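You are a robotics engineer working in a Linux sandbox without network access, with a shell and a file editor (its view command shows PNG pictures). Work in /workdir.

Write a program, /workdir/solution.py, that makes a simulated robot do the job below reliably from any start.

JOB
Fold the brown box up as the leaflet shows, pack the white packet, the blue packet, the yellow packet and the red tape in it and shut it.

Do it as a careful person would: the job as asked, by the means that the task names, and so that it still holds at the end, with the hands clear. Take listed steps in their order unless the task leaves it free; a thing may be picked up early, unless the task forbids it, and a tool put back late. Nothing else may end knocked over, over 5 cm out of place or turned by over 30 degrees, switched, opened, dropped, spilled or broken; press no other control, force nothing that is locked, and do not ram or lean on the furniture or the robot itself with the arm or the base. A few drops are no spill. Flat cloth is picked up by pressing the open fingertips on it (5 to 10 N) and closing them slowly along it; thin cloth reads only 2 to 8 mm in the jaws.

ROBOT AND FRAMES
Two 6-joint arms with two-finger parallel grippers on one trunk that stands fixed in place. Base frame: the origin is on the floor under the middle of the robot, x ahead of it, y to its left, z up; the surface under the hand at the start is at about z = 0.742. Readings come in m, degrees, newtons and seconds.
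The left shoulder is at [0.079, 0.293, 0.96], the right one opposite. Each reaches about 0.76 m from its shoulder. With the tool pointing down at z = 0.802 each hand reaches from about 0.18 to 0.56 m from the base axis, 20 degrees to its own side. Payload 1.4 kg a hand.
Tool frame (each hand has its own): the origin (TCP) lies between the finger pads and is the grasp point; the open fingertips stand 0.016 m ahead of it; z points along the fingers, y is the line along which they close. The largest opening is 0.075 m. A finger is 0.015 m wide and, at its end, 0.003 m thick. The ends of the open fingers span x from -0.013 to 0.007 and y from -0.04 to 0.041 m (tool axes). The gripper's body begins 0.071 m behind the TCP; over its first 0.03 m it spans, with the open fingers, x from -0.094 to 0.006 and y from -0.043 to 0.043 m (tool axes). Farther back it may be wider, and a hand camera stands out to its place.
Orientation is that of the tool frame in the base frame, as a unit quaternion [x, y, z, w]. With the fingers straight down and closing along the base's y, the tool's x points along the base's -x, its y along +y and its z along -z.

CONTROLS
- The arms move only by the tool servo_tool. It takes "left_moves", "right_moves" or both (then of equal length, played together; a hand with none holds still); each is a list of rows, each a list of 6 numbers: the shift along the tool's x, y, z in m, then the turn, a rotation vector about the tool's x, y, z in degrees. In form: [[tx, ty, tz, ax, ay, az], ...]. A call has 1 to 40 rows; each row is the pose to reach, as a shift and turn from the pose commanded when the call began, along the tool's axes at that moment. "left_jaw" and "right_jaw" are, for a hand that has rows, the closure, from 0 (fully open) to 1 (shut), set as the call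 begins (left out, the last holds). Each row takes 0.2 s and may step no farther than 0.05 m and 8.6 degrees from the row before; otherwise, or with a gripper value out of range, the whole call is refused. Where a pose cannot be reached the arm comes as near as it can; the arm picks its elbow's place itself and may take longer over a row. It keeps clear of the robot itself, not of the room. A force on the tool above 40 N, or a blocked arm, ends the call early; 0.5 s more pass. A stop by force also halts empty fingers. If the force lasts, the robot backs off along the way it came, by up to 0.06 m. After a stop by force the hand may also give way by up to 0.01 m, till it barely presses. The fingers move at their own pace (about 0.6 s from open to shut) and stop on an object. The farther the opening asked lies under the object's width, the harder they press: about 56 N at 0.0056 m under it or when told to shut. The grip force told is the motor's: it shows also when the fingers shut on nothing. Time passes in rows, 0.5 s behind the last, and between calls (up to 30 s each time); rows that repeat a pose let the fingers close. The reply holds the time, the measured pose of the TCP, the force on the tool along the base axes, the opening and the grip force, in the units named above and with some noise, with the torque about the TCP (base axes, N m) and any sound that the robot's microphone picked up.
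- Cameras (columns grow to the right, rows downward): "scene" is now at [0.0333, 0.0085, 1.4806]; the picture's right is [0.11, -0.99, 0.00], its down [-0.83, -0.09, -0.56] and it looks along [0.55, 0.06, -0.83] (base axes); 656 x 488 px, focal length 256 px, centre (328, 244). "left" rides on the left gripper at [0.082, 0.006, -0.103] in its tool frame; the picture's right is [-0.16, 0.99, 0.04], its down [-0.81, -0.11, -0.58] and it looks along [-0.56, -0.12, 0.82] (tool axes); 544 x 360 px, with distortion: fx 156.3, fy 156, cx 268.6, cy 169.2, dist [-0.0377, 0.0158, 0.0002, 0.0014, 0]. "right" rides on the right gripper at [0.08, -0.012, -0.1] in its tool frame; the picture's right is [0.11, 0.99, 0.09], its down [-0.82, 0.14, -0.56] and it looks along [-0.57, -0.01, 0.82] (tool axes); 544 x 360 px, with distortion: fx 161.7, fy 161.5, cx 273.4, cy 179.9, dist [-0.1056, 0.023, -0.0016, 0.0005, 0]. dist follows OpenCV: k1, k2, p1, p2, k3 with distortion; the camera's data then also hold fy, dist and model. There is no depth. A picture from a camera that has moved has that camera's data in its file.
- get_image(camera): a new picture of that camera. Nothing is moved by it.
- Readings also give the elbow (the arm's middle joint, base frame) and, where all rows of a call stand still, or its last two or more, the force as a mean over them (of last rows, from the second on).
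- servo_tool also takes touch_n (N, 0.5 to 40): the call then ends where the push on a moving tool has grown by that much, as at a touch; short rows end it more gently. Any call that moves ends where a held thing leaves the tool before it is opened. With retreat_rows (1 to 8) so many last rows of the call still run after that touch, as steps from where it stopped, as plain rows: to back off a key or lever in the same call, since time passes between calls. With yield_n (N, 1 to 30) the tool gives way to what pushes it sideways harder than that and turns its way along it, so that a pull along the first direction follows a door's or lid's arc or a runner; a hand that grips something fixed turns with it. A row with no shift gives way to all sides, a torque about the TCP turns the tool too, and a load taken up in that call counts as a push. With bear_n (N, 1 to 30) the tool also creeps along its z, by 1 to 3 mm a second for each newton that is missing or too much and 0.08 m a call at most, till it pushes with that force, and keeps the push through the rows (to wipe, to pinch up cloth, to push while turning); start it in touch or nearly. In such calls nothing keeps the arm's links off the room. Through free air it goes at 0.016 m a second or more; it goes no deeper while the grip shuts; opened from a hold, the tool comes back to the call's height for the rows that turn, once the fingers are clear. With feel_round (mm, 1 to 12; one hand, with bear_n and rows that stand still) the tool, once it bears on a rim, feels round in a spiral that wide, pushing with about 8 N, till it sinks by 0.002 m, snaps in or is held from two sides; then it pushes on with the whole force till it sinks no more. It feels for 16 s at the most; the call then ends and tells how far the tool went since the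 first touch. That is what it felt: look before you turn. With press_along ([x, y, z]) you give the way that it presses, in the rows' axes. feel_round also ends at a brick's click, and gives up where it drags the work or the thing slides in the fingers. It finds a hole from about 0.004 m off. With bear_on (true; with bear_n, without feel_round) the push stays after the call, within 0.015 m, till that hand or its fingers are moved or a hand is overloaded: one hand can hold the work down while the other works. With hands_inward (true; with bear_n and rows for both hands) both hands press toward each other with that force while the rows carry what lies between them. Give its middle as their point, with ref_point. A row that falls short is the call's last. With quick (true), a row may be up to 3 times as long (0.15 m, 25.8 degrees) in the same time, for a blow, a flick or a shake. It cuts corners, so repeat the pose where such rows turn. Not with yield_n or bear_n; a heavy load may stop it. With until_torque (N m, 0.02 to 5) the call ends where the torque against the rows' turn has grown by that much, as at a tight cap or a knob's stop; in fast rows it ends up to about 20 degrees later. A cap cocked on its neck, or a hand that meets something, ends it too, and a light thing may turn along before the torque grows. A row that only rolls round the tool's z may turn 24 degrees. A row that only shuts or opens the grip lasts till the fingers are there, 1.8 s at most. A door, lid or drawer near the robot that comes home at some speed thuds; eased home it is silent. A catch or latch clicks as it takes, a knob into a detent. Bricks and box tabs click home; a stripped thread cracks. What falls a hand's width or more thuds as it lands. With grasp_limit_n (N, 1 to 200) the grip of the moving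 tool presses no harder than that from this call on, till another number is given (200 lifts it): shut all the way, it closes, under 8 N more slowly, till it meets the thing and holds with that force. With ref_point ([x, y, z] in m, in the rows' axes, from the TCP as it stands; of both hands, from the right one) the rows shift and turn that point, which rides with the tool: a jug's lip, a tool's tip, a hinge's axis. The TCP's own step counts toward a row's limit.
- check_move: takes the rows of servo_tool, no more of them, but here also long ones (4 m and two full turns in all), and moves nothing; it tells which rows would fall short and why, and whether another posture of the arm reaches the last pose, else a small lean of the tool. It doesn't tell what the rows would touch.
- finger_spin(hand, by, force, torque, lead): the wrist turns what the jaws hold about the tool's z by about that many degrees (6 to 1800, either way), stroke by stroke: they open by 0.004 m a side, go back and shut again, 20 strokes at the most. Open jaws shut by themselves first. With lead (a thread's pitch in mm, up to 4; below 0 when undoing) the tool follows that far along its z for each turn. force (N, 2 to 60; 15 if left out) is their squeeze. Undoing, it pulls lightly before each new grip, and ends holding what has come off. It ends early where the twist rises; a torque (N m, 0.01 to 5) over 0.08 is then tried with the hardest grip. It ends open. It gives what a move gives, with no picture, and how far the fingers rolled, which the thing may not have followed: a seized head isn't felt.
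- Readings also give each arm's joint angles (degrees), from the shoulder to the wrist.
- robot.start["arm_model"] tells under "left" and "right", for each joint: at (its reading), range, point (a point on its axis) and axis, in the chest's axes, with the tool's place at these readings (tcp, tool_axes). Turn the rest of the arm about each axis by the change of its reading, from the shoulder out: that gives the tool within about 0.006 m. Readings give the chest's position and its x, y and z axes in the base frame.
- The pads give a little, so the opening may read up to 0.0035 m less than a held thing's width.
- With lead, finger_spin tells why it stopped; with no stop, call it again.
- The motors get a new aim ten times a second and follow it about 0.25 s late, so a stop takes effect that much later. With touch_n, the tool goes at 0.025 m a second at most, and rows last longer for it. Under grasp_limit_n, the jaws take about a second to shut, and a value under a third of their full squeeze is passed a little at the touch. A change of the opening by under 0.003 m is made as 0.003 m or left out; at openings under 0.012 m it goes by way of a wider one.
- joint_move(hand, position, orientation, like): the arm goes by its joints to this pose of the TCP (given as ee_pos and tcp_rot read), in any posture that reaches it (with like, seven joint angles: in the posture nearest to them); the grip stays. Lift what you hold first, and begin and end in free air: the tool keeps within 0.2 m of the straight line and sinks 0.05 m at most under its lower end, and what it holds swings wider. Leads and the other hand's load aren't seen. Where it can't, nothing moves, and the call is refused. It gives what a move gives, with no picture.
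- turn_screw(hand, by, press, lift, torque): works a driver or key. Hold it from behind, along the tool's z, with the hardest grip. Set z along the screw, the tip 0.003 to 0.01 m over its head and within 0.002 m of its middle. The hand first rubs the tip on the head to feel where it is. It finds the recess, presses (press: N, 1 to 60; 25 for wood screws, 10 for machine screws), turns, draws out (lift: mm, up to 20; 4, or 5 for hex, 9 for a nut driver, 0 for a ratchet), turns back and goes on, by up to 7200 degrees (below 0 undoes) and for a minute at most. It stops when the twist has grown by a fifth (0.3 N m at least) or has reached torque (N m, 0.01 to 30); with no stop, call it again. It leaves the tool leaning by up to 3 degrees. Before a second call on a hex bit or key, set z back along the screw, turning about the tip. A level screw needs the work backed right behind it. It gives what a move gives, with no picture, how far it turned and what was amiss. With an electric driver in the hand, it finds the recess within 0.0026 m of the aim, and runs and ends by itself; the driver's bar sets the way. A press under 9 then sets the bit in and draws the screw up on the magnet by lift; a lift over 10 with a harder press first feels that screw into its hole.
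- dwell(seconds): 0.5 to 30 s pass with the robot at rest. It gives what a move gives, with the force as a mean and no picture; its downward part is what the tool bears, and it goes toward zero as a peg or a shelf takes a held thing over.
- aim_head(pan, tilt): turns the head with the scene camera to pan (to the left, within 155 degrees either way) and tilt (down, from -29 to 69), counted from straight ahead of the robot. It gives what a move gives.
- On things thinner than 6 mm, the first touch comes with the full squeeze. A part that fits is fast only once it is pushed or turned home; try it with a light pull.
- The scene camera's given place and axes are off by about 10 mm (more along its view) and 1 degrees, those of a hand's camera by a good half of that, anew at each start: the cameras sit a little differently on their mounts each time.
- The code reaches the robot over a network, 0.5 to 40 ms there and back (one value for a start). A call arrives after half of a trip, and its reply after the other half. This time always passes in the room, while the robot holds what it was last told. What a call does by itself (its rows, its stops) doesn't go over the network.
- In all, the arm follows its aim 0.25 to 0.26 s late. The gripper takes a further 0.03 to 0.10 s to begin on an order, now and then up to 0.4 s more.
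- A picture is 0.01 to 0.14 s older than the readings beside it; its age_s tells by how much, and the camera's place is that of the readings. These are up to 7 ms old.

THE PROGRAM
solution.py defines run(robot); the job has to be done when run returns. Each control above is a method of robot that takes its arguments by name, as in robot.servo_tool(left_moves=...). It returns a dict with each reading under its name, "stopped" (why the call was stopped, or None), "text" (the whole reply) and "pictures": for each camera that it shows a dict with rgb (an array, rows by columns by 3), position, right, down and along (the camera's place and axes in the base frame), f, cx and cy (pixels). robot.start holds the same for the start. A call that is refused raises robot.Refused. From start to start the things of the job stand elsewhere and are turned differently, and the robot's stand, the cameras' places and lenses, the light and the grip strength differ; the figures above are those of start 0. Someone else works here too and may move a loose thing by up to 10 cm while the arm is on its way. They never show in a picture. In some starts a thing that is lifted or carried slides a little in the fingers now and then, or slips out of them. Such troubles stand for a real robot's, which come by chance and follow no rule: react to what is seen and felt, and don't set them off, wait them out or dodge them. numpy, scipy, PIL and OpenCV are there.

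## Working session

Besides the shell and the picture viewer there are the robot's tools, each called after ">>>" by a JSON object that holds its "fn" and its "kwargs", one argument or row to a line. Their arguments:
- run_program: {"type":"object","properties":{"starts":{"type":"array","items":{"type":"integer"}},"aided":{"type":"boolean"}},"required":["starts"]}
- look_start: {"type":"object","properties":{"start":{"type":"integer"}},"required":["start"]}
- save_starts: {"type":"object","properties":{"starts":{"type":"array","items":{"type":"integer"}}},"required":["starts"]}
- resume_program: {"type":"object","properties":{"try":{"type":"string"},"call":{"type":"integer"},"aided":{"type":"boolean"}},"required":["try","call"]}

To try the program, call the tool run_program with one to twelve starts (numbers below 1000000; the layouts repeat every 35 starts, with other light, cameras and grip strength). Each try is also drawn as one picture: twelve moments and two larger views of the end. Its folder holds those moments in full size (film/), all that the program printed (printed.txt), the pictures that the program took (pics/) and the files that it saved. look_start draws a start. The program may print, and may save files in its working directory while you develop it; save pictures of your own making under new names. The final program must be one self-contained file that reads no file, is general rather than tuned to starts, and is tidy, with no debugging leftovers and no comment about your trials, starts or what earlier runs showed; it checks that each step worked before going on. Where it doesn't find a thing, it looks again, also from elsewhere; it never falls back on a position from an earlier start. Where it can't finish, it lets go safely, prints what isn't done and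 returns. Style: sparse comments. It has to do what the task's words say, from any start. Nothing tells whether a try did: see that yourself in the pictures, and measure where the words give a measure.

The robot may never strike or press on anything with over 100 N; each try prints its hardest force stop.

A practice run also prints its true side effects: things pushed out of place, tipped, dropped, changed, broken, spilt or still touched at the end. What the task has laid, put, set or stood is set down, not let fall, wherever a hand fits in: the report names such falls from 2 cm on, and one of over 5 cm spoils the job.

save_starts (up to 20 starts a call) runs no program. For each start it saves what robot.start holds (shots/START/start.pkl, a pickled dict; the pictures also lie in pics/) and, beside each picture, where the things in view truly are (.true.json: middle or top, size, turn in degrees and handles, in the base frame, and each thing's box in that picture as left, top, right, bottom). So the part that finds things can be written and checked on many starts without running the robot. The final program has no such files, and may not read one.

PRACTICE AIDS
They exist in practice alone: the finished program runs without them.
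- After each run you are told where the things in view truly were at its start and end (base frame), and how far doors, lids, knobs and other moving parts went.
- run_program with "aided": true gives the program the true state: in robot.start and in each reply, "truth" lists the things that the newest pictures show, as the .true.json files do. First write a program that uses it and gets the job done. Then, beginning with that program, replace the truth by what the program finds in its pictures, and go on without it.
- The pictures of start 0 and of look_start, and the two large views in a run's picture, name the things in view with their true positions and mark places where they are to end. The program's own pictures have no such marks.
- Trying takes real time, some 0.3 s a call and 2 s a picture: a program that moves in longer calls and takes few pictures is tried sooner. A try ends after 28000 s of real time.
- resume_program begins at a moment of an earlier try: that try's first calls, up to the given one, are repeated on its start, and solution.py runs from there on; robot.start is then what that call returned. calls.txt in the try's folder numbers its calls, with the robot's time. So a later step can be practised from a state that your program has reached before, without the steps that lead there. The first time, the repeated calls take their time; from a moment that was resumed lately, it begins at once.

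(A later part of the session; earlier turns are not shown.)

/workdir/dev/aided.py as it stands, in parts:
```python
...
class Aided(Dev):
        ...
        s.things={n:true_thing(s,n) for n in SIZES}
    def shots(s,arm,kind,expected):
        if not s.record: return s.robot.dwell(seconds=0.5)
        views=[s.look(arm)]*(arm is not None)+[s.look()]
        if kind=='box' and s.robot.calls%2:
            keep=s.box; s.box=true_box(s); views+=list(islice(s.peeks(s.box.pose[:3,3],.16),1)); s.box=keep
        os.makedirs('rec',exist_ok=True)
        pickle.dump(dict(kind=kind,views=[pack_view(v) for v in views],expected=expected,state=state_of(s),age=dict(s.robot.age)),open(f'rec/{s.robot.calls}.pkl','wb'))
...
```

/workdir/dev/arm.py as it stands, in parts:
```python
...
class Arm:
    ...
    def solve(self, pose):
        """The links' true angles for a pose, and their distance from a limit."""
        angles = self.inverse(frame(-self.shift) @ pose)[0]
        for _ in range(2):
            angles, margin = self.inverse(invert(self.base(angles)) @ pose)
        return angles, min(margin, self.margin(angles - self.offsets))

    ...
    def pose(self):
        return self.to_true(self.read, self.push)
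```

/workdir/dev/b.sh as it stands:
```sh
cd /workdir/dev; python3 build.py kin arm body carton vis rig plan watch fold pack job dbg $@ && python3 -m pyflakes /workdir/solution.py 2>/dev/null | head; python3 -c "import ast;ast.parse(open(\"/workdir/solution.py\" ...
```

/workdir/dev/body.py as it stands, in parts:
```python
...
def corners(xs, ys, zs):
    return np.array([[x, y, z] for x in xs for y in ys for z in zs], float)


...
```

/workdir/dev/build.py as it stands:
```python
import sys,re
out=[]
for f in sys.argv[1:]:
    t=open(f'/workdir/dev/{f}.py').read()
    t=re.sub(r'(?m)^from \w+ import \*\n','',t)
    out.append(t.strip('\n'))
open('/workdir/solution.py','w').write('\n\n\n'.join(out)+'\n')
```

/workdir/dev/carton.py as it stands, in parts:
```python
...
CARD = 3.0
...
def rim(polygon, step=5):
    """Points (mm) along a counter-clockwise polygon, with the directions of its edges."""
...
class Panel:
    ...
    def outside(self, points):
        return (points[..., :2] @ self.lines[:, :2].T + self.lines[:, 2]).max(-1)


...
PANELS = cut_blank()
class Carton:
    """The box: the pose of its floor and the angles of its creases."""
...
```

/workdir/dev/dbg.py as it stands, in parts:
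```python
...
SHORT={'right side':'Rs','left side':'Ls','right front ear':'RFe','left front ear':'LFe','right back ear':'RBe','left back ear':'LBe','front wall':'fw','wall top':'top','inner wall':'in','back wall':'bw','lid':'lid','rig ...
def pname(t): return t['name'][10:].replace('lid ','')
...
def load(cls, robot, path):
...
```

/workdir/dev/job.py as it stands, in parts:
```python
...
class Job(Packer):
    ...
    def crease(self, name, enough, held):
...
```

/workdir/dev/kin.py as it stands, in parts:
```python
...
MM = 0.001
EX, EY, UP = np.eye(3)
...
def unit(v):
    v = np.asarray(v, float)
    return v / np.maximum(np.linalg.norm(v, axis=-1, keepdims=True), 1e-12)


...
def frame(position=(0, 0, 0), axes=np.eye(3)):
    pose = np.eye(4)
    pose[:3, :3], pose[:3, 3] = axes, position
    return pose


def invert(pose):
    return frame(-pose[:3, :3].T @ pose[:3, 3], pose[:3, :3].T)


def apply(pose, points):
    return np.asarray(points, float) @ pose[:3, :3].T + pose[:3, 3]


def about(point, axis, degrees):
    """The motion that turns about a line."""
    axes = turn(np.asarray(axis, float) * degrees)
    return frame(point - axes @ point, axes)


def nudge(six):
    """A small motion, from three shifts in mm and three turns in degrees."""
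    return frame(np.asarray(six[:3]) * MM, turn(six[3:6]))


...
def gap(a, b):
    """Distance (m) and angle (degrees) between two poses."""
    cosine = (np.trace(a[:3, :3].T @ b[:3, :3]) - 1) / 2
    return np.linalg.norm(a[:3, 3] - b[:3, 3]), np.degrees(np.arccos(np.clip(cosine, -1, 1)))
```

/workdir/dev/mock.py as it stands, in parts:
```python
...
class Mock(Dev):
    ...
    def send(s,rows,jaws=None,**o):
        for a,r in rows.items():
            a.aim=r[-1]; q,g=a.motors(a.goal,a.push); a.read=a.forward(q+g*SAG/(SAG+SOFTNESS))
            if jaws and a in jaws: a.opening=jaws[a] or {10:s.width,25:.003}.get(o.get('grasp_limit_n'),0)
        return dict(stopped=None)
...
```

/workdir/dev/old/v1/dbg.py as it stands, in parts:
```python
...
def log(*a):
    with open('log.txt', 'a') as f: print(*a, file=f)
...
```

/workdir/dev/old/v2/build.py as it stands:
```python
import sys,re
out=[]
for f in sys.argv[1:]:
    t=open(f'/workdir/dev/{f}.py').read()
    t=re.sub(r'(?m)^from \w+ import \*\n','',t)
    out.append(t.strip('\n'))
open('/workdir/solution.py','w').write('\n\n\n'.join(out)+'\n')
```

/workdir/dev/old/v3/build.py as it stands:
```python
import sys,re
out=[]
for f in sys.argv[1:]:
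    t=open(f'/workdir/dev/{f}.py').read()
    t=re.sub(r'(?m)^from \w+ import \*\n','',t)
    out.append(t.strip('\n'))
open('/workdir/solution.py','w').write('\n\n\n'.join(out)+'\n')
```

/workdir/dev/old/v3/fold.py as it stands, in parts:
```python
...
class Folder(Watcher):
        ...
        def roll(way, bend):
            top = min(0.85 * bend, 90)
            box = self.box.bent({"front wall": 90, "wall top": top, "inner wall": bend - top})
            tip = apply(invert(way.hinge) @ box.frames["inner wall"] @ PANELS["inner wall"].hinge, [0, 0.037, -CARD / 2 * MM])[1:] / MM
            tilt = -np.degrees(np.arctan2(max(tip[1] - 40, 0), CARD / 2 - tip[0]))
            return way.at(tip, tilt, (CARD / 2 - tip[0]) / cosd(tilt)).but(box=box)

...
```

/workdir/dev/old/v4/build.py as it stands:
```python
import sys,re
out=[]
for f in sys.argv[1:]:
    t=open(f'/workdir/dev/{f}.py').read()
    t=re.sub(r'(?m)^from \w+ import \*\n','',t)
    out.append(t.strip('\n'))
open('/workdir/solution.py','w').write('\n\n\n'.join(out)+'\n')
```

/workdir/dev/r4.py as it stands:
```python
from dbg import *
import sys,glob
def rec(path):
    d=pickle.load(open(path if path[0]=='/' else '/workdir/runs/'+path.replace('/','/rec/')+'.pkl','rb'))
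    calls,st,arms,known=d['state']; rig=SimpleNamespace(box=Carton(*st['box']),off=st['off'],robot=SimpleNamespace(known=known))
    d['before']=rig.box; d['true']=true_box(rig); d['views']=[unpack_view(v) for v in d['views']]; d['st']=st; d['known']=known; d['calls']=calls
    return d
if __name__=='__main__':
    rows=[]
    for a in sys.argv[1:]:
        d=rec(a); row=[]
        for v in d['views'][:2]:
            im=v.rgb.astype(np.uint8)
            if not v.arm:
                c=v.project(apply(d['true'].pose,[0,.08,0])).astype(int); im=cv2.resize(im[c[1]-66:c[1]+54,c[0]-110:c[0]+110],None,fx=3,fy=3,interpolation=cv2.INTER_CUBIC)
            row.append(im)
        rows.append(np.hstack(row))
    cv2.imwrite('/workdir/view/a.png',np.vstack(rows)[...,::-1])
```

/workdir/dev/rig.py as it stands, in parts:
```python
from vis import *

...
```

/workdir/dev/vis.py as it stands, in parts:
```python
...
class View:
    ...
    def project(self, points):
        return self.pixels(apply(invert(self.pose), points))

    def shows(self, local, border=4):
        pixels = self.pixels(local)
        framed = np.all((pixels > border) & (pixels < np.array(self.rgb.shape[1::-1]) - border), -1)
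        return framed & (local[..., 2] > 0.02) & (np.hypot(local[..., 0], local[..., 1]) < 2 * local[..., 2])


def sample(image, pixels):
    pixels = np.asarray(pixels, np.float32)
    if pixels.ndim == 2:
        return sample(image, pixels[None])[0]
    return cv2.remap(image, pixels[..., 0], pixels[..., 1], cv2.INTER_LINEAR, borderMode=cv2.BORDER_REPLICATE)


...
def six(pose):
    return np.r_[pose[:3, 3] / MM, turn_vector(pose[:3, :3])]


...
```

View /workdir/view/a.png

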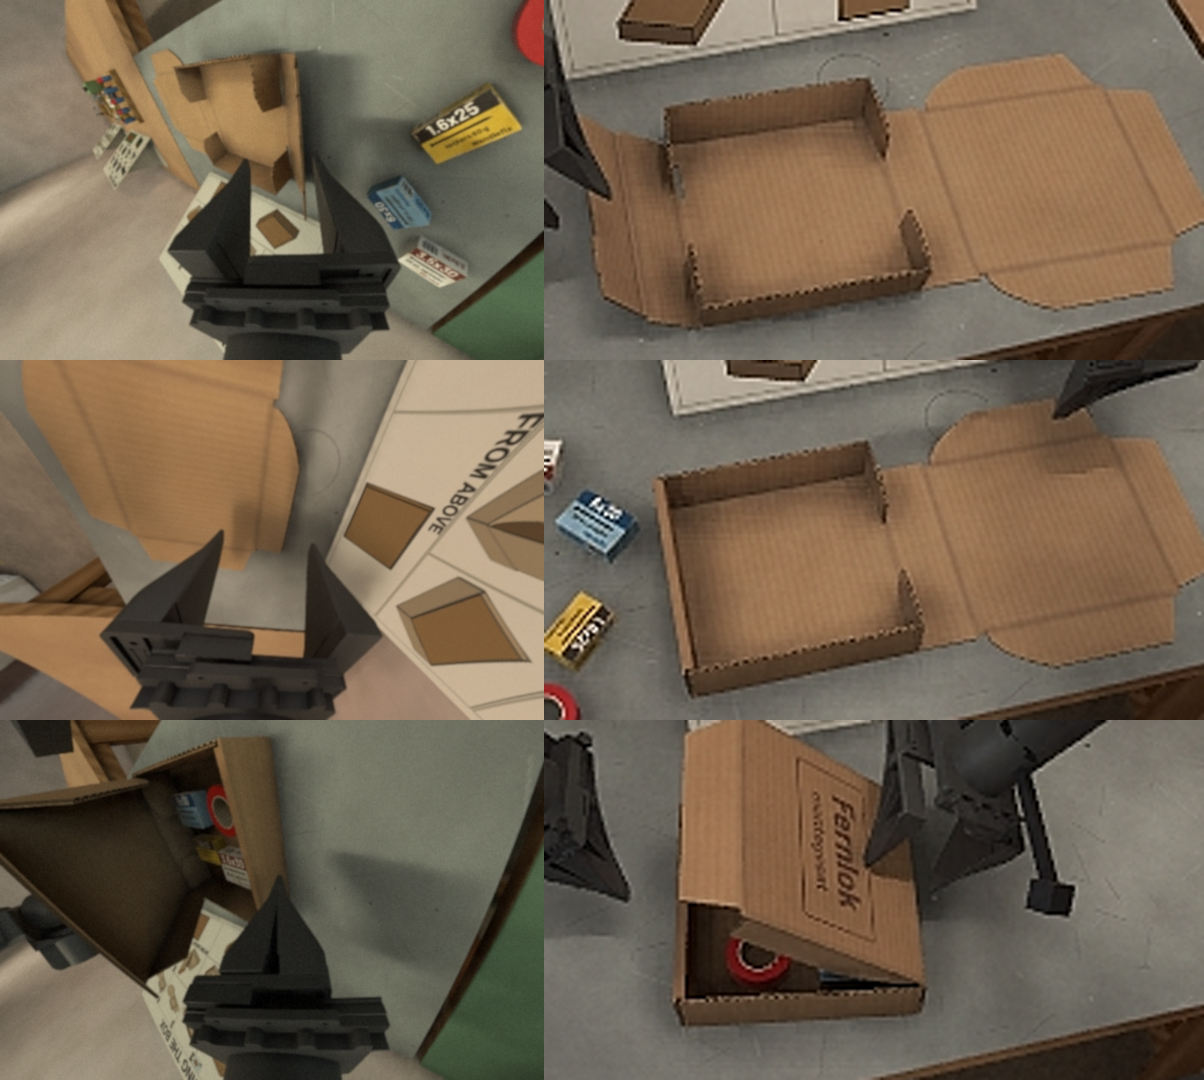

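```bash
cd /workdir/dev && cat > track.py <<'E'
from vis import *

# ---------------------------------------------------------------- following the box

NAMES = list(PANELS)


def blank_edges():
    """Points along the panels' edges with their directions, their panels and whether they lie on a crease."""
    rows = []
    for k, (name, panel) in enumerate(PANELS.items()):
        points, ways = rim(panel.outline, 6)
        creases = np.abs(apply(invert(panel.hinge), points * MM)[:, 1]) < 0.1 * MM * (k > 0)
        own = np.all([child.outside(points) > 0.1 for child in PANELS.values() if child.parent == name] + [points[:, 2] == 0], 0)
        points[(points[:, 1] < -204) & (np.abs(np.abs(points[:, 0]) - 50) < 17), 1] -= 3  # the tabs
        rows.append(np.c_[points * MM, ways, k + 0 * creases, creases][own])
    rows = np.vstack(rows)
    return rows[:, :3], rows[:, 3:6], rows[:, 6].astype(int), rows[:, 7] > 0


RIMS, RIM_WAYS, OWNERS, CREASES = blank_edges()
LINES = np.array([np.resize(panel.lines, (7, 3)) for panel in PANELS.values()], np.float32)
BORDERS = [np.vstack([np.linspace(a, b, int(np.linalg.norm(b - a) / 40) + 1, False) for a, b in zip(line, np.roll(line, -1, 0))])
           for line in (np.pad(panel.outline, ((0, 0), (0, 1))) for panel in PANELS.values())]


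def contour(view, box):
    """Where the box's edges are in a camera's frame, their directions, and whether they are in sight."""
    frames = np.float32(invert(view.pose) @ np.array([box.frames[name] for name in PANELS]))
    axes, origins = frames[:, :3, :3], frames[:, :3, 3]
    eyes = -np.einsum("ki,kij->kj", origins, axes)
    toward = eyes[OWNERS] - RIMS
    rim_seen = toward[:, 0] * RIM_WAYS[:, 1] > toward[:, 1] * RIM_WAYS[:, 0]
    face = np.sign(toward[:, 2]) * np.where(rim_seen & ~CREASES, -1, 1)
    points = np.einsum("nij,nj->ni", axes[OWNERS], np.float32(RIMS + face[:, None] * UP * CARD / 2 * MM)) + origins[OWNERS]
    rays = points @ axes
    beyond = (rays[..., 2] + eyes[:, None, 2]) * np.sign(eyes[:, None, 2]) < -0.002
    panels, rows = np.nonzero(beyond)
    hits = (eyes[panels, :2] - rays[panels, rows, :2] * (eyes[panels, 2] / rays[panels, rows, 2])[:, None]) / MM
    lines = LINES[panels]
    seen = ~CREASES | (np.array(list(box.angles.values()))[OWNERS] > 25)
    seen[rows[(lines[..., 0] * hits[:, :1] + lines[..., 1] * hits[:, 1:] + lines[..., 2]).max(1) < 1]] = False
    return points, np.einsum("nij,nj->ni", axes[OWNERS], np.float32(RIM_WAYS)), seen


def silhouette(view, borders, shrink=1):
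    """The part of a picture that polygons, given in the camera's frame, cover."""
    mask = np.zeros(np.array(view.hidden.shape) // shrink, np.uint8)
    points = np.vstack(borders)
    ahead = points[:, 2] > 0.4 * np.hypot(points[:, 0], points[:, 1])
    points[:, 2] = np.maximum(points[:, 2], 0.4 * np.hypot(points[:, 0], points[:, 1]))
    pixels, start = np.int32(16 * ((view.pixels(points) + 0.5) / shrink - 0.5)), 0
    for border in borders:
        if ahead[start:start + len(border)].any():
            cv2.fillPoly(mask, [pixels[start:start + len(border)]], 1, shift=4)
        start += len(border)
    return mask


def box_borders(view, box):
    seen = invert(view.pose)
    return [apply(seen @ box.frames[name], border * MM) for name, border in zip(PANELS, BORDERS)]


def chroma(rgb):
    return -np.diff(np.log(rgb + 6), axis=-1)


def bare_table(view, table, shrink=1):
    """The part of a picture that shows the table before the leaflet."""
    tile = corners((0, 50), (0, 50), [0])[[0, 1, 3, 2]]
    tiles = corners(range(5, 350, 50), range(-400, 400, 50), [0])[:, None] + tile
    return silhouette(view, apply(invert(view.pose) @ table, tiles * MM), shrink) > 0


def tints(views, box, table):
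    """The colours of the table and of the card as a camera sees them."""
    found = [], []
    for view in views:
        card = silhouette(view, box_borders(view, box)) > 0
        for colours, mask in zip(found, (bare_table(view, table) & ~card, card)):
            colours.append(chroma(view.rgb[mask & (view.hidden == 0)]))
    return [np.median(np.vstack(colours), 0) for colours in found]


class Evidence:
    """What a picture says for and against the states that the box may be in."""

    def __init__(self, view, table, tint):
        self.view, self.shrink = view, 2 if view.arm else 1
        rgb, hidden = (cv2.resize(image, None, fx=1 / self.shrink, fy=1 / self.shrink, interpolation=cv2.INTER_AREA) for image in (view.rgb, view.hidden))
        axis = (tint[1] - tint[0]) / np.sum((tint[1] - tint[0]) ** 2)
        warmth, hue = np.moveaxis((chroma(rgb) - tint[0]) @ np.array([axis, axis[::-1] * [1, -1]]).T, -1, 0)
        card = np.clip(5 * np.minimum(warmth - 0.5, 0.25 + 0.25 * warmth - np.abs(hue)), -1, 1)
        card = np.where(card < 0, card, card * np.where(bare_table(view, table, self.shrink), 0.8, 0.1))
        self.cover = np.float32(card * np.clip(rgb.sum(2) / 60 - 0.5, 0, 1) * (hidden == 0))
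        logs = cv2.GaussianBlur(np.log(rgb + 15), (0, 0), 0.8)
        dx, dy = (cv2.Sobel(logs, -1, *order, scale=0.125) for order in ((1, 0), (0, 1)))
        self.grain = np.dstack([(dx * dx - dy * dy).sum(2), 2 * (dx * dy).sum(2)]) / ((dx * dx + dy * dy).sum(2, keepdims=True) + 0.004)
        self.roots = np.sqrt(view.rgb + 5)

    def edges(self, box):
        """The edge points' pixels and normals, and how long a stretch of the picture each stands for."""
        points, ways, seen = contour(self.view, box)
        pixels = self.view.pixels(points)
        along = self.view.pixels(points + ways * MM) - pixels
        seen &= self.view.shows(points) & (sample(self.view.hidden, pixels) == 0)
        return pixels, unit(along)[:, ::-1] * [-1, 1], seen * np.minimum(6 * np.hypot(*along.T) / self.shrink, 3)

    def matches(self, box):
        pixels, normals, weights = self.edges(box)
        grain, (x, y) = sample(self.grain, (pixels + 0.5) / self.shrink - 0.5), normals.T
        return grain[:, 0] * (x * x - y * y) + grain[:, 1] * 2 * x * y, weights

    def score(self, box, edges=True):
        score = 0.2 * np.vdot(self.cover, np.float32(silhouette(self.view, box_borders(self.view, box), self.shrink)))
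        if edges:
            matches, weights = self.matches(box)
            score += (matches - np.where(CREASES, 0.25, 0.45)) @ weights
        return score

    def trace(self, box, reach):
        """The nearest edges in the picture."""
        pixels, normals, weights = self.edges(box)
        steps = np.arange(-reach * self.shrink - 2, reach * self.shrink + 2.1, 0.5)
        lines = pixels[:, None] + steps[:, None] * normals[:, None]
        profile = sum(sample(self.roots, lines + k * self.shrink * normals[:, None, ::-1] * [1, -1]) for k in (-1, 0, 1)) / 3
        slope = np.linalg.norm(ndimage.gaussian_filter1d(profile, 1.4, axis=1, order=1), axis=2)
        peaks = (slope[:, 4:-4] >= slope[:, 3:-5]) & (slope[:, 4:-4] >= slope[:, 5:-3])
        peak = (peaks * slope[:, 4:-4] / (1 + (steps[4:-4] / reach / self.shrink) ** 2)).argmax(1)
        before, top, after = (slope[np.arange(len(peak)), peak + k] for k in (3, 4, 5))
        shift = steps[peak + 4] + 0.25 * np.clip((before - after) / (before - 2 * top + after - 1e-9), -2, 2)
        return pixels + shift[:, None] * normals, normals, weights * peaks.any(1) * np.clip(top / 0.5 - 0.2, 0, 1) * np.where(CREASES, 0.3, 1)


def altered(box, names, change):
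    """The box shifted (mm), turned about its middle and with some of its creases bent on (degrees)."""
    motion = frame([change[0] * MM, change[1] * MM, 0]) @ about(0.06 * EY, UP, change[2])
    return Carton(box.pose @ motion, {**box.angles, **{name: box.angles[name] + more for name, more in zip(names, change[3:])}})


class Fit:
    """A search for the state of the box that fits the pictures best."""

    def __init__(self, evidence, box):
        self.evidence, self.box, self.leads, self.doubts = evidence, box, {}, {}

    def score(self, box, edges=True):
        return sum(each.score(box, edges) for each in self.evidence)

    def slide(self, steps, edges=True):
        best = self.score(self.box, edges)
        for step in steps:
            changes = list(np.vstack([np.eye(3), -np.eye(3)]) * [step, step, step / 3])
            for _ in range(40):
                for k, change in enumerate(changes):
                    box = altered(self.box, [], change)
                    if (score := self.score(box, edges)) > best:
                        best, self.box, changes = score, box, changes[k:] + changes[:k]
                        break
                else:
                    break

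    def swing(self, name, back=None):
        """Tries a crease at all its angles; another may bend back by as much."""
        low, high = (-50, 115) if "ear" in name else (-3, 108)
        changes = np.arange(-200, 200, 4.0)
        changes = changes[(changes == 0) | (np.abs(self.box.angles[name] + changes - (low + high) / 2) < (high - low) / 2)]
        if back:
            changes = changes[(changes == 0) | (np.abs(self.box.angles[back] - changes - 50) < 55)]
        boxes = [altered(self.box, [name, back][:1 + bool(back)], [0, 0, 0, change, -change]) for change in changes]
        scores = np.array([self.score(box) for box in boxes]) - np.minimum(np.abs(changes) / 6, 5)
        self.box = boxes[scores.argmax()]
        if not back:
            self.leads[name] = scores.max() - scores[np.abs(changes - changes[scores.argmax()]) > 14].max()
        return abs(changes[scores.argmax()]) > 6

    def refine(self, spreads):
        """Fits the pose and the angles to the edges; the spreads say how freely each angle may change."""
        names, start, count = list(spreads), self.box, 3 + len(spreads)
        stiffness = np.diag(np.r_[6, 6, 2, list(spreads.values()), [0.3] * 2 * len(self.evidence)] ** -2.0)
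        state = np.zeros(len(stiffness))
        nearby = [altered(start, names, change) for change in np.eye(count)]
        slopes = [np.dstack([each.edges(box)[0] for box in nearby]) - each.edges(start)[0][..., None] for each in self.evidence]
        for reach in (2.5, 1.5, 1.5):
            rows = []
            for k, (each, slope) in enumerate(zip(self.evidence, slopes)):
                found, normals, weights = each.trace(self.box, reach)
                rates = np.c_[np.einsum("ni,nij->nj", normals, slope) / each.shrink, np.kron(np.eye(len(slopes))[k], normals)]
                misses = ((found - each.edges(self.box)[0]) * normals).sum(1) / each.shrink + rates[:, :count] @ state[:count]
                rows.append(np.c_[rates, misses, weights][weights > 0])
            rates, misses, weights = np.hsplit(np.vstack(rows), [-2, -1])
            for _ in range(5):
                weighted = rates * weights / (1 + ((misses - rates @ state[:, None]) / (0.3 * reach)) ** 2)
                covariance = np.linalg.inv(weighted.T @ rates + stiffness)
                state = covariance @ weighted.T @ misses[:, 0]
            self.box = altered(start, names, state[:count])
        self.doubts = dict(zip(["x", "y", "yaw", *names], np.sqrt(np.diag(covariance))))

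    def agreement(self):
        """For each panel: how much of its cut edges should show, and how much of that does."""
        matches, weights = np.hstack([each.matches(self.box) for each in self.evidence])
        owners, weights = np.tile(OWNERS, len(self.evidence)), weights * np.tile(~CREASES, len(self.evidence))
        return [np.bincount(owners, weights * share, len(PANELS)) for share in (1, matches > 0.4)]

    def run(self, names):
        self.slide((16, 6), False)
        for _ in range(3):
            changed = [self.swing(name) for name in names]
            changed += [self.swing(PANELS[name].parent, name) for name in names if PANELS[name].parent in names and "ear" not in name and "wing" not in name]
            before = self.box.pose
            self.slide((4, 1.5))
            if gap(before, self.box.pose)[0] < 0.003 and (len(names) < 2 or not any(changed)):
                break
        self.refine({name: 6 if name in names else 1 for name, angle in self.box.angles.items() if name in names or abs(angle) > 4})
        shown, found = self.agreement()
        odd = [name for name, bad in zip(PANELS, found < 0.5 * shown - 4) if bad and name != "floor"]
        if any([self.swing(name) for name in odd]):
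            self.refine({name: 6 if name in (*names, *odd) else 1 for name, angle in self.box.angles.items() if name in names or abs(angle) > 4})
        self.odd = odd  #D
        return self
E
sed -i 's/^from vis import \*/from track import */' rig.py; sed -i 's/ vis rig / vis track rig /' b.sh
cat > e1.py <<'E'
from r4 import *
import cProfile
def true_clean(d):
    b=d['true']; return Carton(b.pose,{n:b.angles[n] for n in PANELS})
def runs(run,only=None,peek=False):
    T={}
    for f in sorted(glob.glob(f'/workdir/runs/{run}/rec/*.pkl'),key=lambda f:int(f.split('/')[-1][:-4])):
        d=rec(f); tb=true_clean(d); table=d['st']['table']; c=int(f.split('/')[-1][:-4])
        for v in d['views']:
            if v.arm not in T: T[v.arm]=tints([v],tb,table)
        if d['kind']!='box' or only and c not in only: continue
        b=d['before']; exp=Carton(b.pose,{**{n:b.angles[n] for n in PANELS},**d['expected']})
        names=[n for n in PANELS if n in d['expected'] or 'ear' in n and PANELS[n].parent in d['expected'] and d['expected'][PANELS[n].parent]>80]
        if d['views'][0].arm is None: names=NAMES[1:]
        views=d['views'] if peek else d['views'][:[v.arm for v in d['views']].index(None)+1]
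        t0=time.process_time(); fit=Fit([Evidence(v,table,T[v.arm]) for v in views],exp).run(names); dt=time.process_time()-t0
        age={pname({'name':k}):v for k,v in d['age'].items()}
        sh,fo=fit.agreement()
        yield dict(run=run,c=c,dt=dt,pose=six(invert(tb.pose)@fit.box.pose)[[0,1,5]],ang={n:(fit.box.angles[n],tb.angles[n],c-age.get(n,-999),fit.leads.get(n),fit.doubts.get(n)) for n in NAMES[1:]},names=names,agree=fo.sum()/sh.sum(),shown=sh.sum(),odd=fit.odd,doubt=[fit.doubts[k] for k in('x','y','yaw')]),fit,d
if __name__=='__main__':
    for run in sys.argv[1:]: pickle.dump([r for r,_,_ in runs(run)],open(f'/tmp/e1_{run}.pkl','wb'))
E
cat > e2.py <<'E'
from dbg import *
import glob,sys
R=[r for f in sorted(glob.glob('/tmp/e1_*.pkl')) for r in pickle.load(open(f,'rb'))]
P=np.abs([r['pose'] for r in R]); print(len(R),'cpu %.1f'%np.mean([r['dt'] for r in R]),'pose 50/95/max',*np.percentile(P,[50,95,100],axis=0),'agree',np.percentile([r['agree']*100 for r in R],[0,5,50]))
for g in ('side','ear','wing','flap','front wall','back wall','lid'):
    e=np.array([r['ang'][n][0]-r['ang'][n][1] for r in R for n in r['names'] if g in n and r['ang'][n][2]<9])
    if len(e): print(' ',g,len(e),'bias %.1f'%np.median(e),np.percentile(np.abs(e),[50,90,100]),end=';')
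print(); k=0
for r in R:
    A=dict(r['ang']); t,i=A.pop('wall top'),A['inner wall']; A['inner wall']=(t[0]+i[0],t[1]+i[1],max(t[2],i[2]),*i[3:])
    bad=[f"{SHORT[n]} {a:.0f}/{b:.0f} a{age}"+(f" L{l:.0f}" if l else '')+(f" d{dd:.1f}" if dd else '') for n,(a,b,age,l,dd) in A.items() if abs(a-b)>float(sys.argv[1])]
    if bad or np.abs(r['pose']*[1,1,3]).max()>3:
        k+=1
        if k<=int(sys.argv[2]): print(r['run'][-3:],r['c'],r['pose'],'%.2f'%r['agree'],*bad)
print(k,'bad')
E
sleep 200; cat /tmp/mall.txt | grep -v ok; wc -l /tmp/m0.txt; export OMP_NUM_THREADS=1; time python3 e1.py 100_start152; python3 e2.py 5 15
```

```text
0 4s drags 8 carries 0 slides 0 lacks 0 FAILED the right side doesn't stay folded {}
1 4s drags 8 carries 0 slides 0 lacks 0 FAILED the right side doesn't stay folded {}
2 3s drags 8 carries 0 slides 0 lacks 0 FAILED the left side doesn't stay folded {}
3 4s drags 8 carries 0 slides 0 lacks 0 FAILED the right side doesn't stay folded {}
4 3s drags 8 carries 0 slides 0 lacks 0 FAILED the right side doesn't stay folded {}
5 3s drags 8 carries 0 slides 0 lacks 0 FAILED the right side doesn't stay folded {}
6 3s drags 8 carries 0 slides 0 lacks 0 FAILED the right side doesn't stay folded {}
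7 4s drags 8 carries 0 slides 0 lacks 0 FAILED the right side doesn't stay folded {}
8 5s drags 8 carries 0 slides 0 lacks 0 FAILED the right side doesn't stay folded {}
9 4s drags 8 carries 0 slides 0 lacks 0 FAILED the right side doesn't stay folded {}
10 4s drags 8 carries 0 slides 0 lacks 0 FAILED the right side doesn't stay folded {}
11 3s drags 8 carries 0 slides 0 lacks 0 FAILED the left side doesn't stay folded {}
12 3s drags 8 carries 0 slides 0 lacks 0 FAILED the right side doesn't stay folded {}
13 3s drags 8 carries 0 slides 0 lacks 0 FAILED the left side doesn't stay folded {}
14 9s drags 8 carries 0 slides 0 lacks 5 FAILED the left side doesn't stay folded {}
15 4s drags 8 carries 0 slides 0 lacks 0 FAILED the right side doesn't stay folded {}
16 2s drags 8 carries 0 slides 0 lacks 0 FAILED the left side doesn't stay folded {}
17 15s drags 0 carries 0 slides 0 lacks 0 FAILED the left side doesn't stay folded {}
18 4s drags 8 carries 0 slides 0 lacks 0 FAILED the right side doesn't stay folded {}
19 4s drags 8 carries 0 slides 0 lacks 0 FAILED the right side doesn't stay folded {}
20 7s drags 8 carries 0 slides 0 lacks 4 FAILED the left side doesn't stay folded {}
21 9s drags 8 carries 0 slides 0 lacks 5 FAILED the left side doesn't stay folded {}
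22 6s drags 8 carries 0 slides 0 lacks 0 FAILED the right side doesn't stay folded {}
23 4s drags 8 carries 0 slides 0 lacks 0 FAILED the left side doesn't stay folded {}
24 4s drags 8 carries 0 slides 0 lacks 0 FAILED the right side doesn't stay folded {}
25 4s drags 8 carries 0 slides 0 lacks 0 FAILED the right side doesn't stay folded {}
26 3s drags 8 carries 0 slides 0 lacks 0 FAILED the right side doesn't stay folded {}
27 4s drags 8 carries 0 slides 0 lacks 0 FAILED the right side doesn't stay folded {}
28 3s drags 8 carries 0 slides 0 lacks 0 FAILED the right side doesn't stay folded {}
29 4s drags 8 carries 0 slides 0 lacks 0 FAILED the right side doesn't stay folded {}
30 4s drags 8 carries 0 slides 0 lacks 0 FAILED the right side doesn't stay folded {}
31 5s drags 8 carries 0 slides 0 lacks 0 FAILED the left side doesn't stay folded {}
32 2s drags 8 carries 0 slides 0 lacks 0 FAILED the right side doesn't stay folded {}
33 6s drags 8 carries 0 slides 0 lacks 1 FAILED the left side doesn't stay folded {}
34 3s drags 8 carries 0 slides 0 lacks 0 FAILED the left side doesn't stay folded {}
35 /tmp/m0.txt
42 cpu 0.3 pose 50/95/max [0.7 0.7 0.4] [1.8 1.9 1. ] [ 3.1 15.5  1.5] agree [70.1 74.5 82.1]
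  side 9 bias 0.2 [0.4 1.2 1.2];  ear 8 bias 0.1 [0.6 1.3 1.5];  wing 15 bias 2.0 [2.  3.1 3.8];  flap 3 bias 4.0 [ 4.  16.2 19.2];  front wall 4 bias -2.0 [2.6 3.7 3.9];  back wall 3 bias 3.9 [3.9 8.  9. ];  lid 3 bias -1.2 [2.9 5.1 5.6];
152 69 [-1.3  0.1  1.4] 0.80
152 145 [-0.6  0.2  0.8] 0.75 LBe 6/0 a0 L9 d3.4
152 294 [-0.7 -1.1  0.1] 0.79 in 19/10 a0 L11 d2.6
152 306 [-0.6 -1.   0.2] 0.80 in 23/15 a0 L6 d2.2
152 387 [-2.2  1.7  0.9] 0.79 in 185/179 a0 L116 d3.6 RBe 51/91 a0 L5 d5.5 LBe 96/87 a0 L6 d2.0
152 561 [ 0.8 -1.2  1. ] 0.82
152 595 [ 0.5 -0.6  0.5] 0.84 LBe 44/87 a0 L3 d1.1
152 692 [ 0.5 -0.7 -0. ] 0.70 flap 70/54 a2 d0.7
152 764 [-3.1 15.5  1.5] 0.82 bw 96/86 a0 L443 d0.7
152 793 [1.3 0.4 0.8] 0.87 lid 89/94 a0 L166 d0.8 flap 105/85 a0 L28 d0.4
10 bad
real	0m13.434s
user	0m12.983s
sys	0m0.220s
```

```bash
cd /workdir/dev && sed -i 's/{10:s.width,25:.003}/{10:s.width,25:.003,38:.003}/' mock.py; cat > e3.py <<'E'
from e1 import *
rows=[]
for a in sys.argv[1:]:
    run,c=a.split('/'); r,fit,d=next(runs(run if '_' in run else '100_start'+run,[int(c)])); row=[]
    for e in fit.evidence[-2:]:
        v=e.view; z,o=1,np.zeros(2); im=v.rgb.astype(np.uint8)
        if not v.arm:
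            o=np.clip(v.project(apply(d['true'].pose,[0,.08,.03])).astype(int)-[110,66],0,[436,368]); z=3; im=cv2.resize(im[o[1]:o[1]+120,o[0]:o[0]+220],None,fx=3,fy=3,interpolation=cv2.INTER_CUBIC)
        im=im.copy()
        for b,col in ((true_clean(d),(0,255,0)),(fit.box,(0,0,255))):
            p,n,w=e.edges(b)
            for q in (p[w>0]-o+.5)*z-.5: cv2.circle(im,tuple(map(int,q.round())),1,col,-1)
        row.append(im)
    rows.append(np.hstack(row if len(row)>1 else [np.zeros((360,544,3),np.uint8)]+row))
cv2.imwrite('/workdir/view/a.png',np.vstack(rows)[...,::-1])
E
cat > eall.sh <<'E'
cd /workdir/dev; export OMP_NUM_THREADS=1; rm -f /tmp/e1_*; ls ../runs | grep -E "^(${1:-100})_" | xargs -n1 -P2 python3 e1.py; python3 e2.py ${2:-7} ${3:-25}
E
sed -i 's/\[1,1,3\]/[1,1,1.8]/' e2.py; time bash eall.sh 100 8 24; python3 e3.py 152/692 152/764 152/793
```

```text
362 cpu 0.3 pose 50/95/max [0.8 0.7 0.3] [2.4 2.3 0.9] [ 4.3 33.5  1.5] agree [54.5 72.4 82.5]
  side 126 bias 0.1 [ 1.2  3.7 24.3];  ear 119 bias -0.2 [  1.2   4.3 105.9];  wing 117 bias 2.9 [ 3.   6.  14.3];  flap 21 bias 1.5 [ 1.9 19.  19.8];  front wall 36 bias -0.1 [ 2.3  3.9 47.9];  back wall 25 bias 1.1 [ 1.5  6.5 13.2];  lid 20 bias -0.8 [1.3 4.3 6.7];
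141 183 [-0.3 -0.8 -0.2] 0.76 LBe -15/0 a0 L4 d5.7
141 315 [-0.1 -2.  -0.1] 0.85 in 24/0 a0 L16 d2.0
141 343 [-0.1 -2.8  0. ] 0.88 in 26/10 a0 L40 d1.2
141 358 [-1.8 -2.6 -0.1] 0.86 in 27/18 a0 L43 d1.1
141 436 [-3.   0.7 -0.2] 0.78
141 448 [-1.3  0.4  0. ] 0.82 in 189/179 a0 L24 d4.2
141 540 [-0.1 -1.5 -0.2] 0.88 in 188/179 a30 L69 d5.9 Rs 66/91 a0 L31 d0.6 RFe 98/90 a94 L2 d1.3 RBe 0/88 a0 L11 d1.2
141 636 [ 0.  -2.9 -0.2] 0.87 in 191/179 a0 L70 d4.2
145 340 [-2.1 -3.1  0.2] 0.86
147 102 [-3.   0.1 -0.3] 0.73
147 119 [-3.1  0.3  0. ] 0.85
147 134 [-4.3  0.2  0. ] 0.82
147 252 [-1.5 -2.  -0.5] 0.78 Rw 12/0 a29 L5 d4.1 Ls 19/29 a0 L11 d3.2
149 50 [-3.6  0.1  0.4] 0.84
149 162 [-3.2 -1.8  0.7] 0.83
149 330 [-1.4 -0.4  0.8] 0.83 RBe -1/90 a0 L20
149 344 [-2.4 -0.6  0.1] 0.78 RBe -2/90 a0 L12
149 356 [-1.3 -0.8  0.3] 0.77 RBe 2/90 a0 L13
149 432 [-2.2  1.3  0.5] 0.76 in 188/179 a0 L119 d3.7
149 530 [-0.4 -0.   1. ] 0.88 in 192/179 a30 L76 d4.2 Rs 69/89 a0 L54 d0.1 RFe 98/90 a30 L9 d1.2 RBe 1/90 a0 L21 d1.0 Lw 96/88 a0 L8 d4.1
149 544 [0.2 0.9 0.5] 0.85 Rs 69/89 a5 L19 d0.1
149 592 [0.9 0.1 1.2] 0.84 Rs 70/89 a0 L21 d0.6
149 606 [-0.1  0.1  0.6] 0.83 Rs 70/89 a14 L3 d0.6
150 230 [1.9 0.9 0. ] 0.76 LBe 9/0 a0 L9 d3.4
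61 bad
real	1m1.173s
user	1m57.650s
sys	0m1.425s
```

View /workdir/view/a.png

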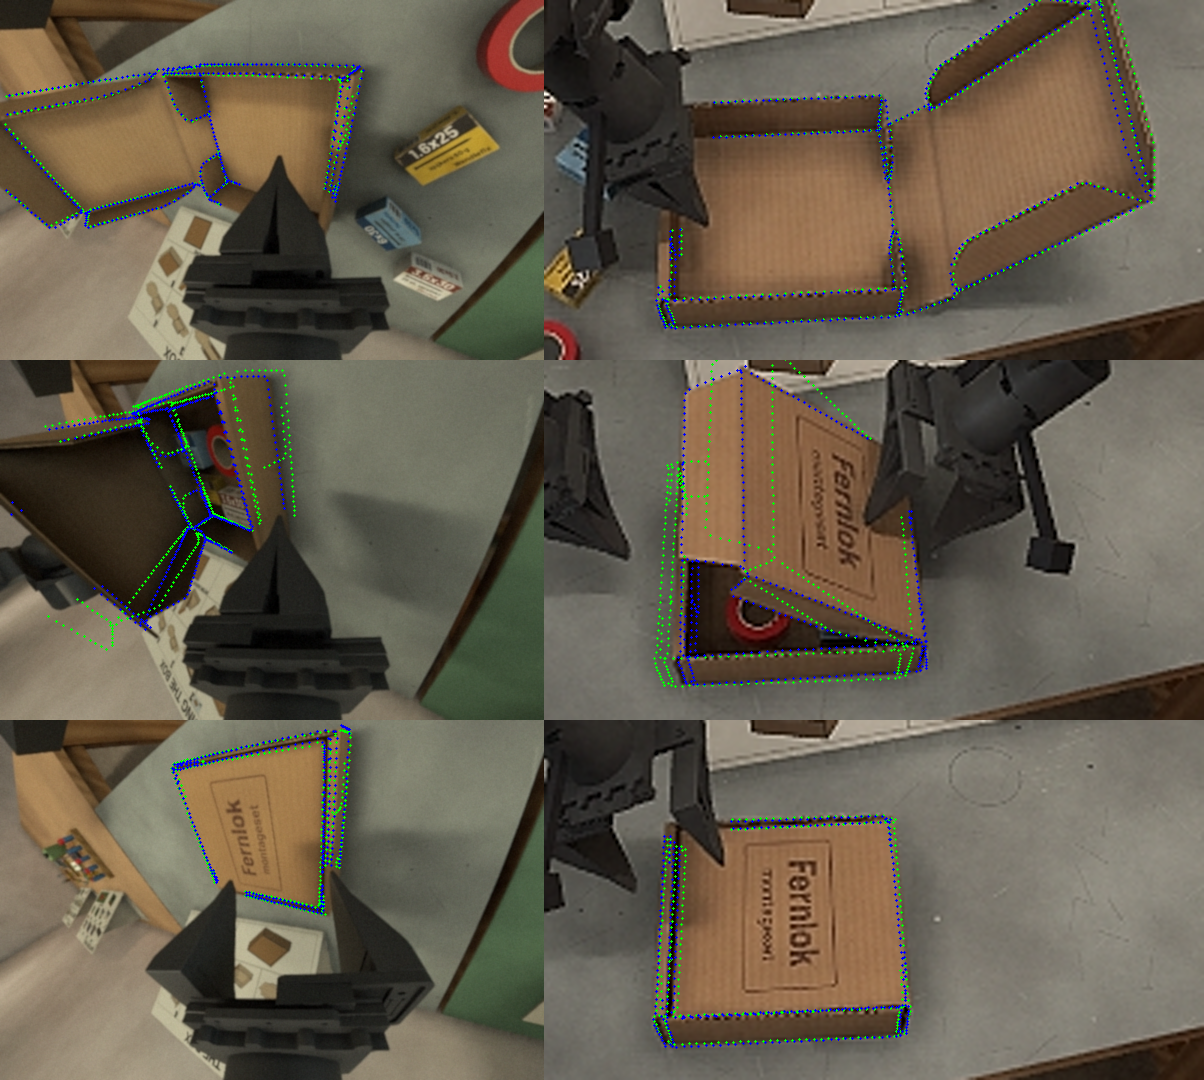

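```bash
cd /workdir/dev && cat > e4.py <<'E'
from e1 import *
import track
acc={0:[],1:[]}
OUT=np.cross(RIM_WAYS,UP)
for run in sorted(glob.glob('/workdir/runs/100*'))[::2]:
  for r,fit,d in runs(run.split('/')[-1],peek=True):
    b=true_clean(d)
    if b.angles['back wall']>60: continue
    for e in fit.evidence:
        v=e.view
        for it in range(3):
            f,n,w=e.trace(b,2.5 if it==0 else 2); P,_,_=contour(v,b); px=v.pixels(P); res=((f-px)*n).sum(1)
            c=apply(invert(v.pose),b.pose[:3,3])
            N=lambda x: frame(c)@nudge(x)@frame(-c)
            J=np.stack([((v.pixels(apply(N(x*.1),P))-px)*n).sum(1)*10 for x in np.eye(6)],1); x=np.zeros(6)
            for _ in range(4):
                W=w/(1+((res-J@x)/1.)**2); x=np.linalg.solve(J.T*W@J+np.diag([.5]*3+[10]*3),J.T*W@res)
            v.pose=v.pose@invert(N(x))
        res=res-J@x
        F=(invert(v.pose)@np.array([b.frames[k] for k in PANELS]))[OWNERS]
        rate=((v.pixels(P+np.einsum('nij,nj->ni',F[:,:3,:3],OUT)*MM)-px)*n).sum(1)
        rz=((v.pixels(P+F[:,:3,2]*MM)-px)*n).sum(1)
        rimseen=(np.einsum('nij,nj->ni',F[:,:3,:3],OUT)*P).sum(1)<0
        ok=(w>1)&(np.abs(rate)>(.4 if v.arm else .2))&(np.abs(rate)>np.abs(rz))
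        acc[int(v.arm is None)].append(np.c_[np.arange(len(w)),res/rate,np.abs(rz/rate)*np.where(rimseen,1,-1)][ok])
seg=np.cumsum(np.r_[0,np.abs(np.diff(np.c_[RIM_WAYS,OWNERS,(RIMS*OUT).sum(1)*1000],axis=0)).sum(1)>1e-3])
A=[np.vstack(acc[k]) for k in (0,1)]
for a in A: 
    a=a[~CREASES[a[:,0].astype(int)]]; print('by slant',[round(np.median(a[(a[:,2]>l)&(a[:,2]<l+.33),1]),1).item() for l in np.arange(-1,.9,.33)])
last=None
for s in np.unique(seg):
    i=np.nonzero(seg==s)[0]
    if CREASES[i[0]] or len(i)<3: continue
    o=[a[np.isin(a[:,0],i),1] for a in A]
    if OWNERS[i[0]]!=last: last=OWNERS[i[0]]; print('\n',SHORT.get(NAMES[last]),end=' ')
    print('(%.0f,%.0f)'%tuple(RIMS[i,:2].mean(0)*1000)+'/'.join('%.1f'%np.median(x) if len(x)>30 else '-' for x in o),end=' ')
E
OMP_NUM_THREADS=1 python3 e4.py 2>&1 | grep -v -i warn
```

```text
by slant [-0.2, -0.1, 0.0, -0.0, -0.1, -0.2]
by slant [-0.3, 0.2, 0.2, 0.1, -0.5, -0.5]

 fw (93,-122)0.0/-0.4 (-93,-122)0.1/0.9 
 in (88,-180)0.1/-0.3 (-88,-180)0.2/-0.3 (-77,-205)-0.2/0.2 (-49,-208)-0.1/0.1 (0,-205)0.0/-0.0 (49,-208)-0.0/0.2 (77,-205)-0.0/0.3 
 bw (92,122)-0.2/-0.4 (-92,122)-0.1/0.0 
 flap (77,352)-0.2/0.1 (-0,373)0.1/0.4 (-77,352)-0.0/-1.0 
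 Rs (143,0)-0.1/0.2 
 RFe (112,-154)-1.1/0.3 (135,-144)-0.0/0.5 (141,-113)-0.2/-0.1 (95,-124)0.3/0.4 
 RBe (141,112)-0.5/-0.2 (136,141)0.1/0.2 (112,151)0.2/-1.3 (95,122)-0.7/2.2 
 Rw (126,191)-0.4/-1.2 (131,254)-0.0/-0.6 (109,315)-0.1/0.7 
 Ls (-143,-0)-0.0/0.0 
 LFe (-141,-113)-0.5/-0.2 (-135,-144)0.4/0.3 (-112,-154)-0.1/-0.0 (-95,-124)-0.1/-2.0 
 LBe (-112,151)0.2/-0.6 (-136,141)0.0/0.2 (-141,112)-0.9/-0.2 (-95,122)-0.3/1.3 
 Lw (-109,315)0.2/0.8 (-131,254)-0.1/-0.7 (-126,191)-0.4/-1.4 
```

```bash
cd /workdir; ls; ls dev; wc -l dev/*.py | tail -60; cat dev/b.sh
```

```text
dev
pics
runs
shots
solution.py
start0
view
aided.py
arm.py
b.sh
body.py
brief.py
build.py
carton.py
dbg.py
e1.py
e2.py
e3.py
e4.py
eall.sh
fold.py
job.py
kin.py
last.sh
layouts.pkl
mall.sh
mock.py
mont.py
old
pack.py
plan.py
r1.py
r2.py
r3.py
r4.py
resume.txt
rig.py
show.py
st1.py
t1.py
t2.py
t3.py
t4.py
t5.py
t6.py
t7.py
t8.py
track.py
vis.py
watch.py
x1.py
x2.py
x3.py
x4.py
x5.py
x6.py
    39 dev/aided.py
   121 dev/arm.py
    67 dev/body.py
    18 dev/brief.py
     7 dev/build.py
   116 dev/carton.py
    83 dev/dbg.py
    21 dev/e1.py
    15 dev/e2.py
    15 dev/e3.py
    36 dev/e4.py
   415 dev/fold.py
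   131 dev/job.py
    92 dev/kin.py
    37 dev/mock.py
     8 dev/mont.py
   161 dev/pack.py
   263 dev/plan.py
    10 dev/r1.py
     5 dev/r2.py
     7 dev/r3.py
    18 dev/r4.py
   122 dev/rig.py
    15 dev/show.py
    19 dev/st1.py
    14 dev/t1.py
    11 dev/t2.py
     9 dev/t3.py
    13 dev/t4.py
    10 dev/t5.py
     9 dev/t6.py
     5 dev/t7.py
    12 dev/t8.py
   221 dev/track.py
   167 dev/vis.py
    93 dev/watch.py
     6 dev/x1.py
     4 dev/x2.py
    27 dev/x3.py
     4 dev/x4.py
     7 dev/x5.py
    11 dev/x6.py
  2464 total
cd /workdir/dev; python3 build.py kin arm body carton vis track rig plan watch fold pack job dbg $@ && python3 -m pyflakes /workdir/solution.py 2>/dev/null | head; python3 -c "import ast;ast.parse(open(\"/workdir/solution.py\").read())"
```

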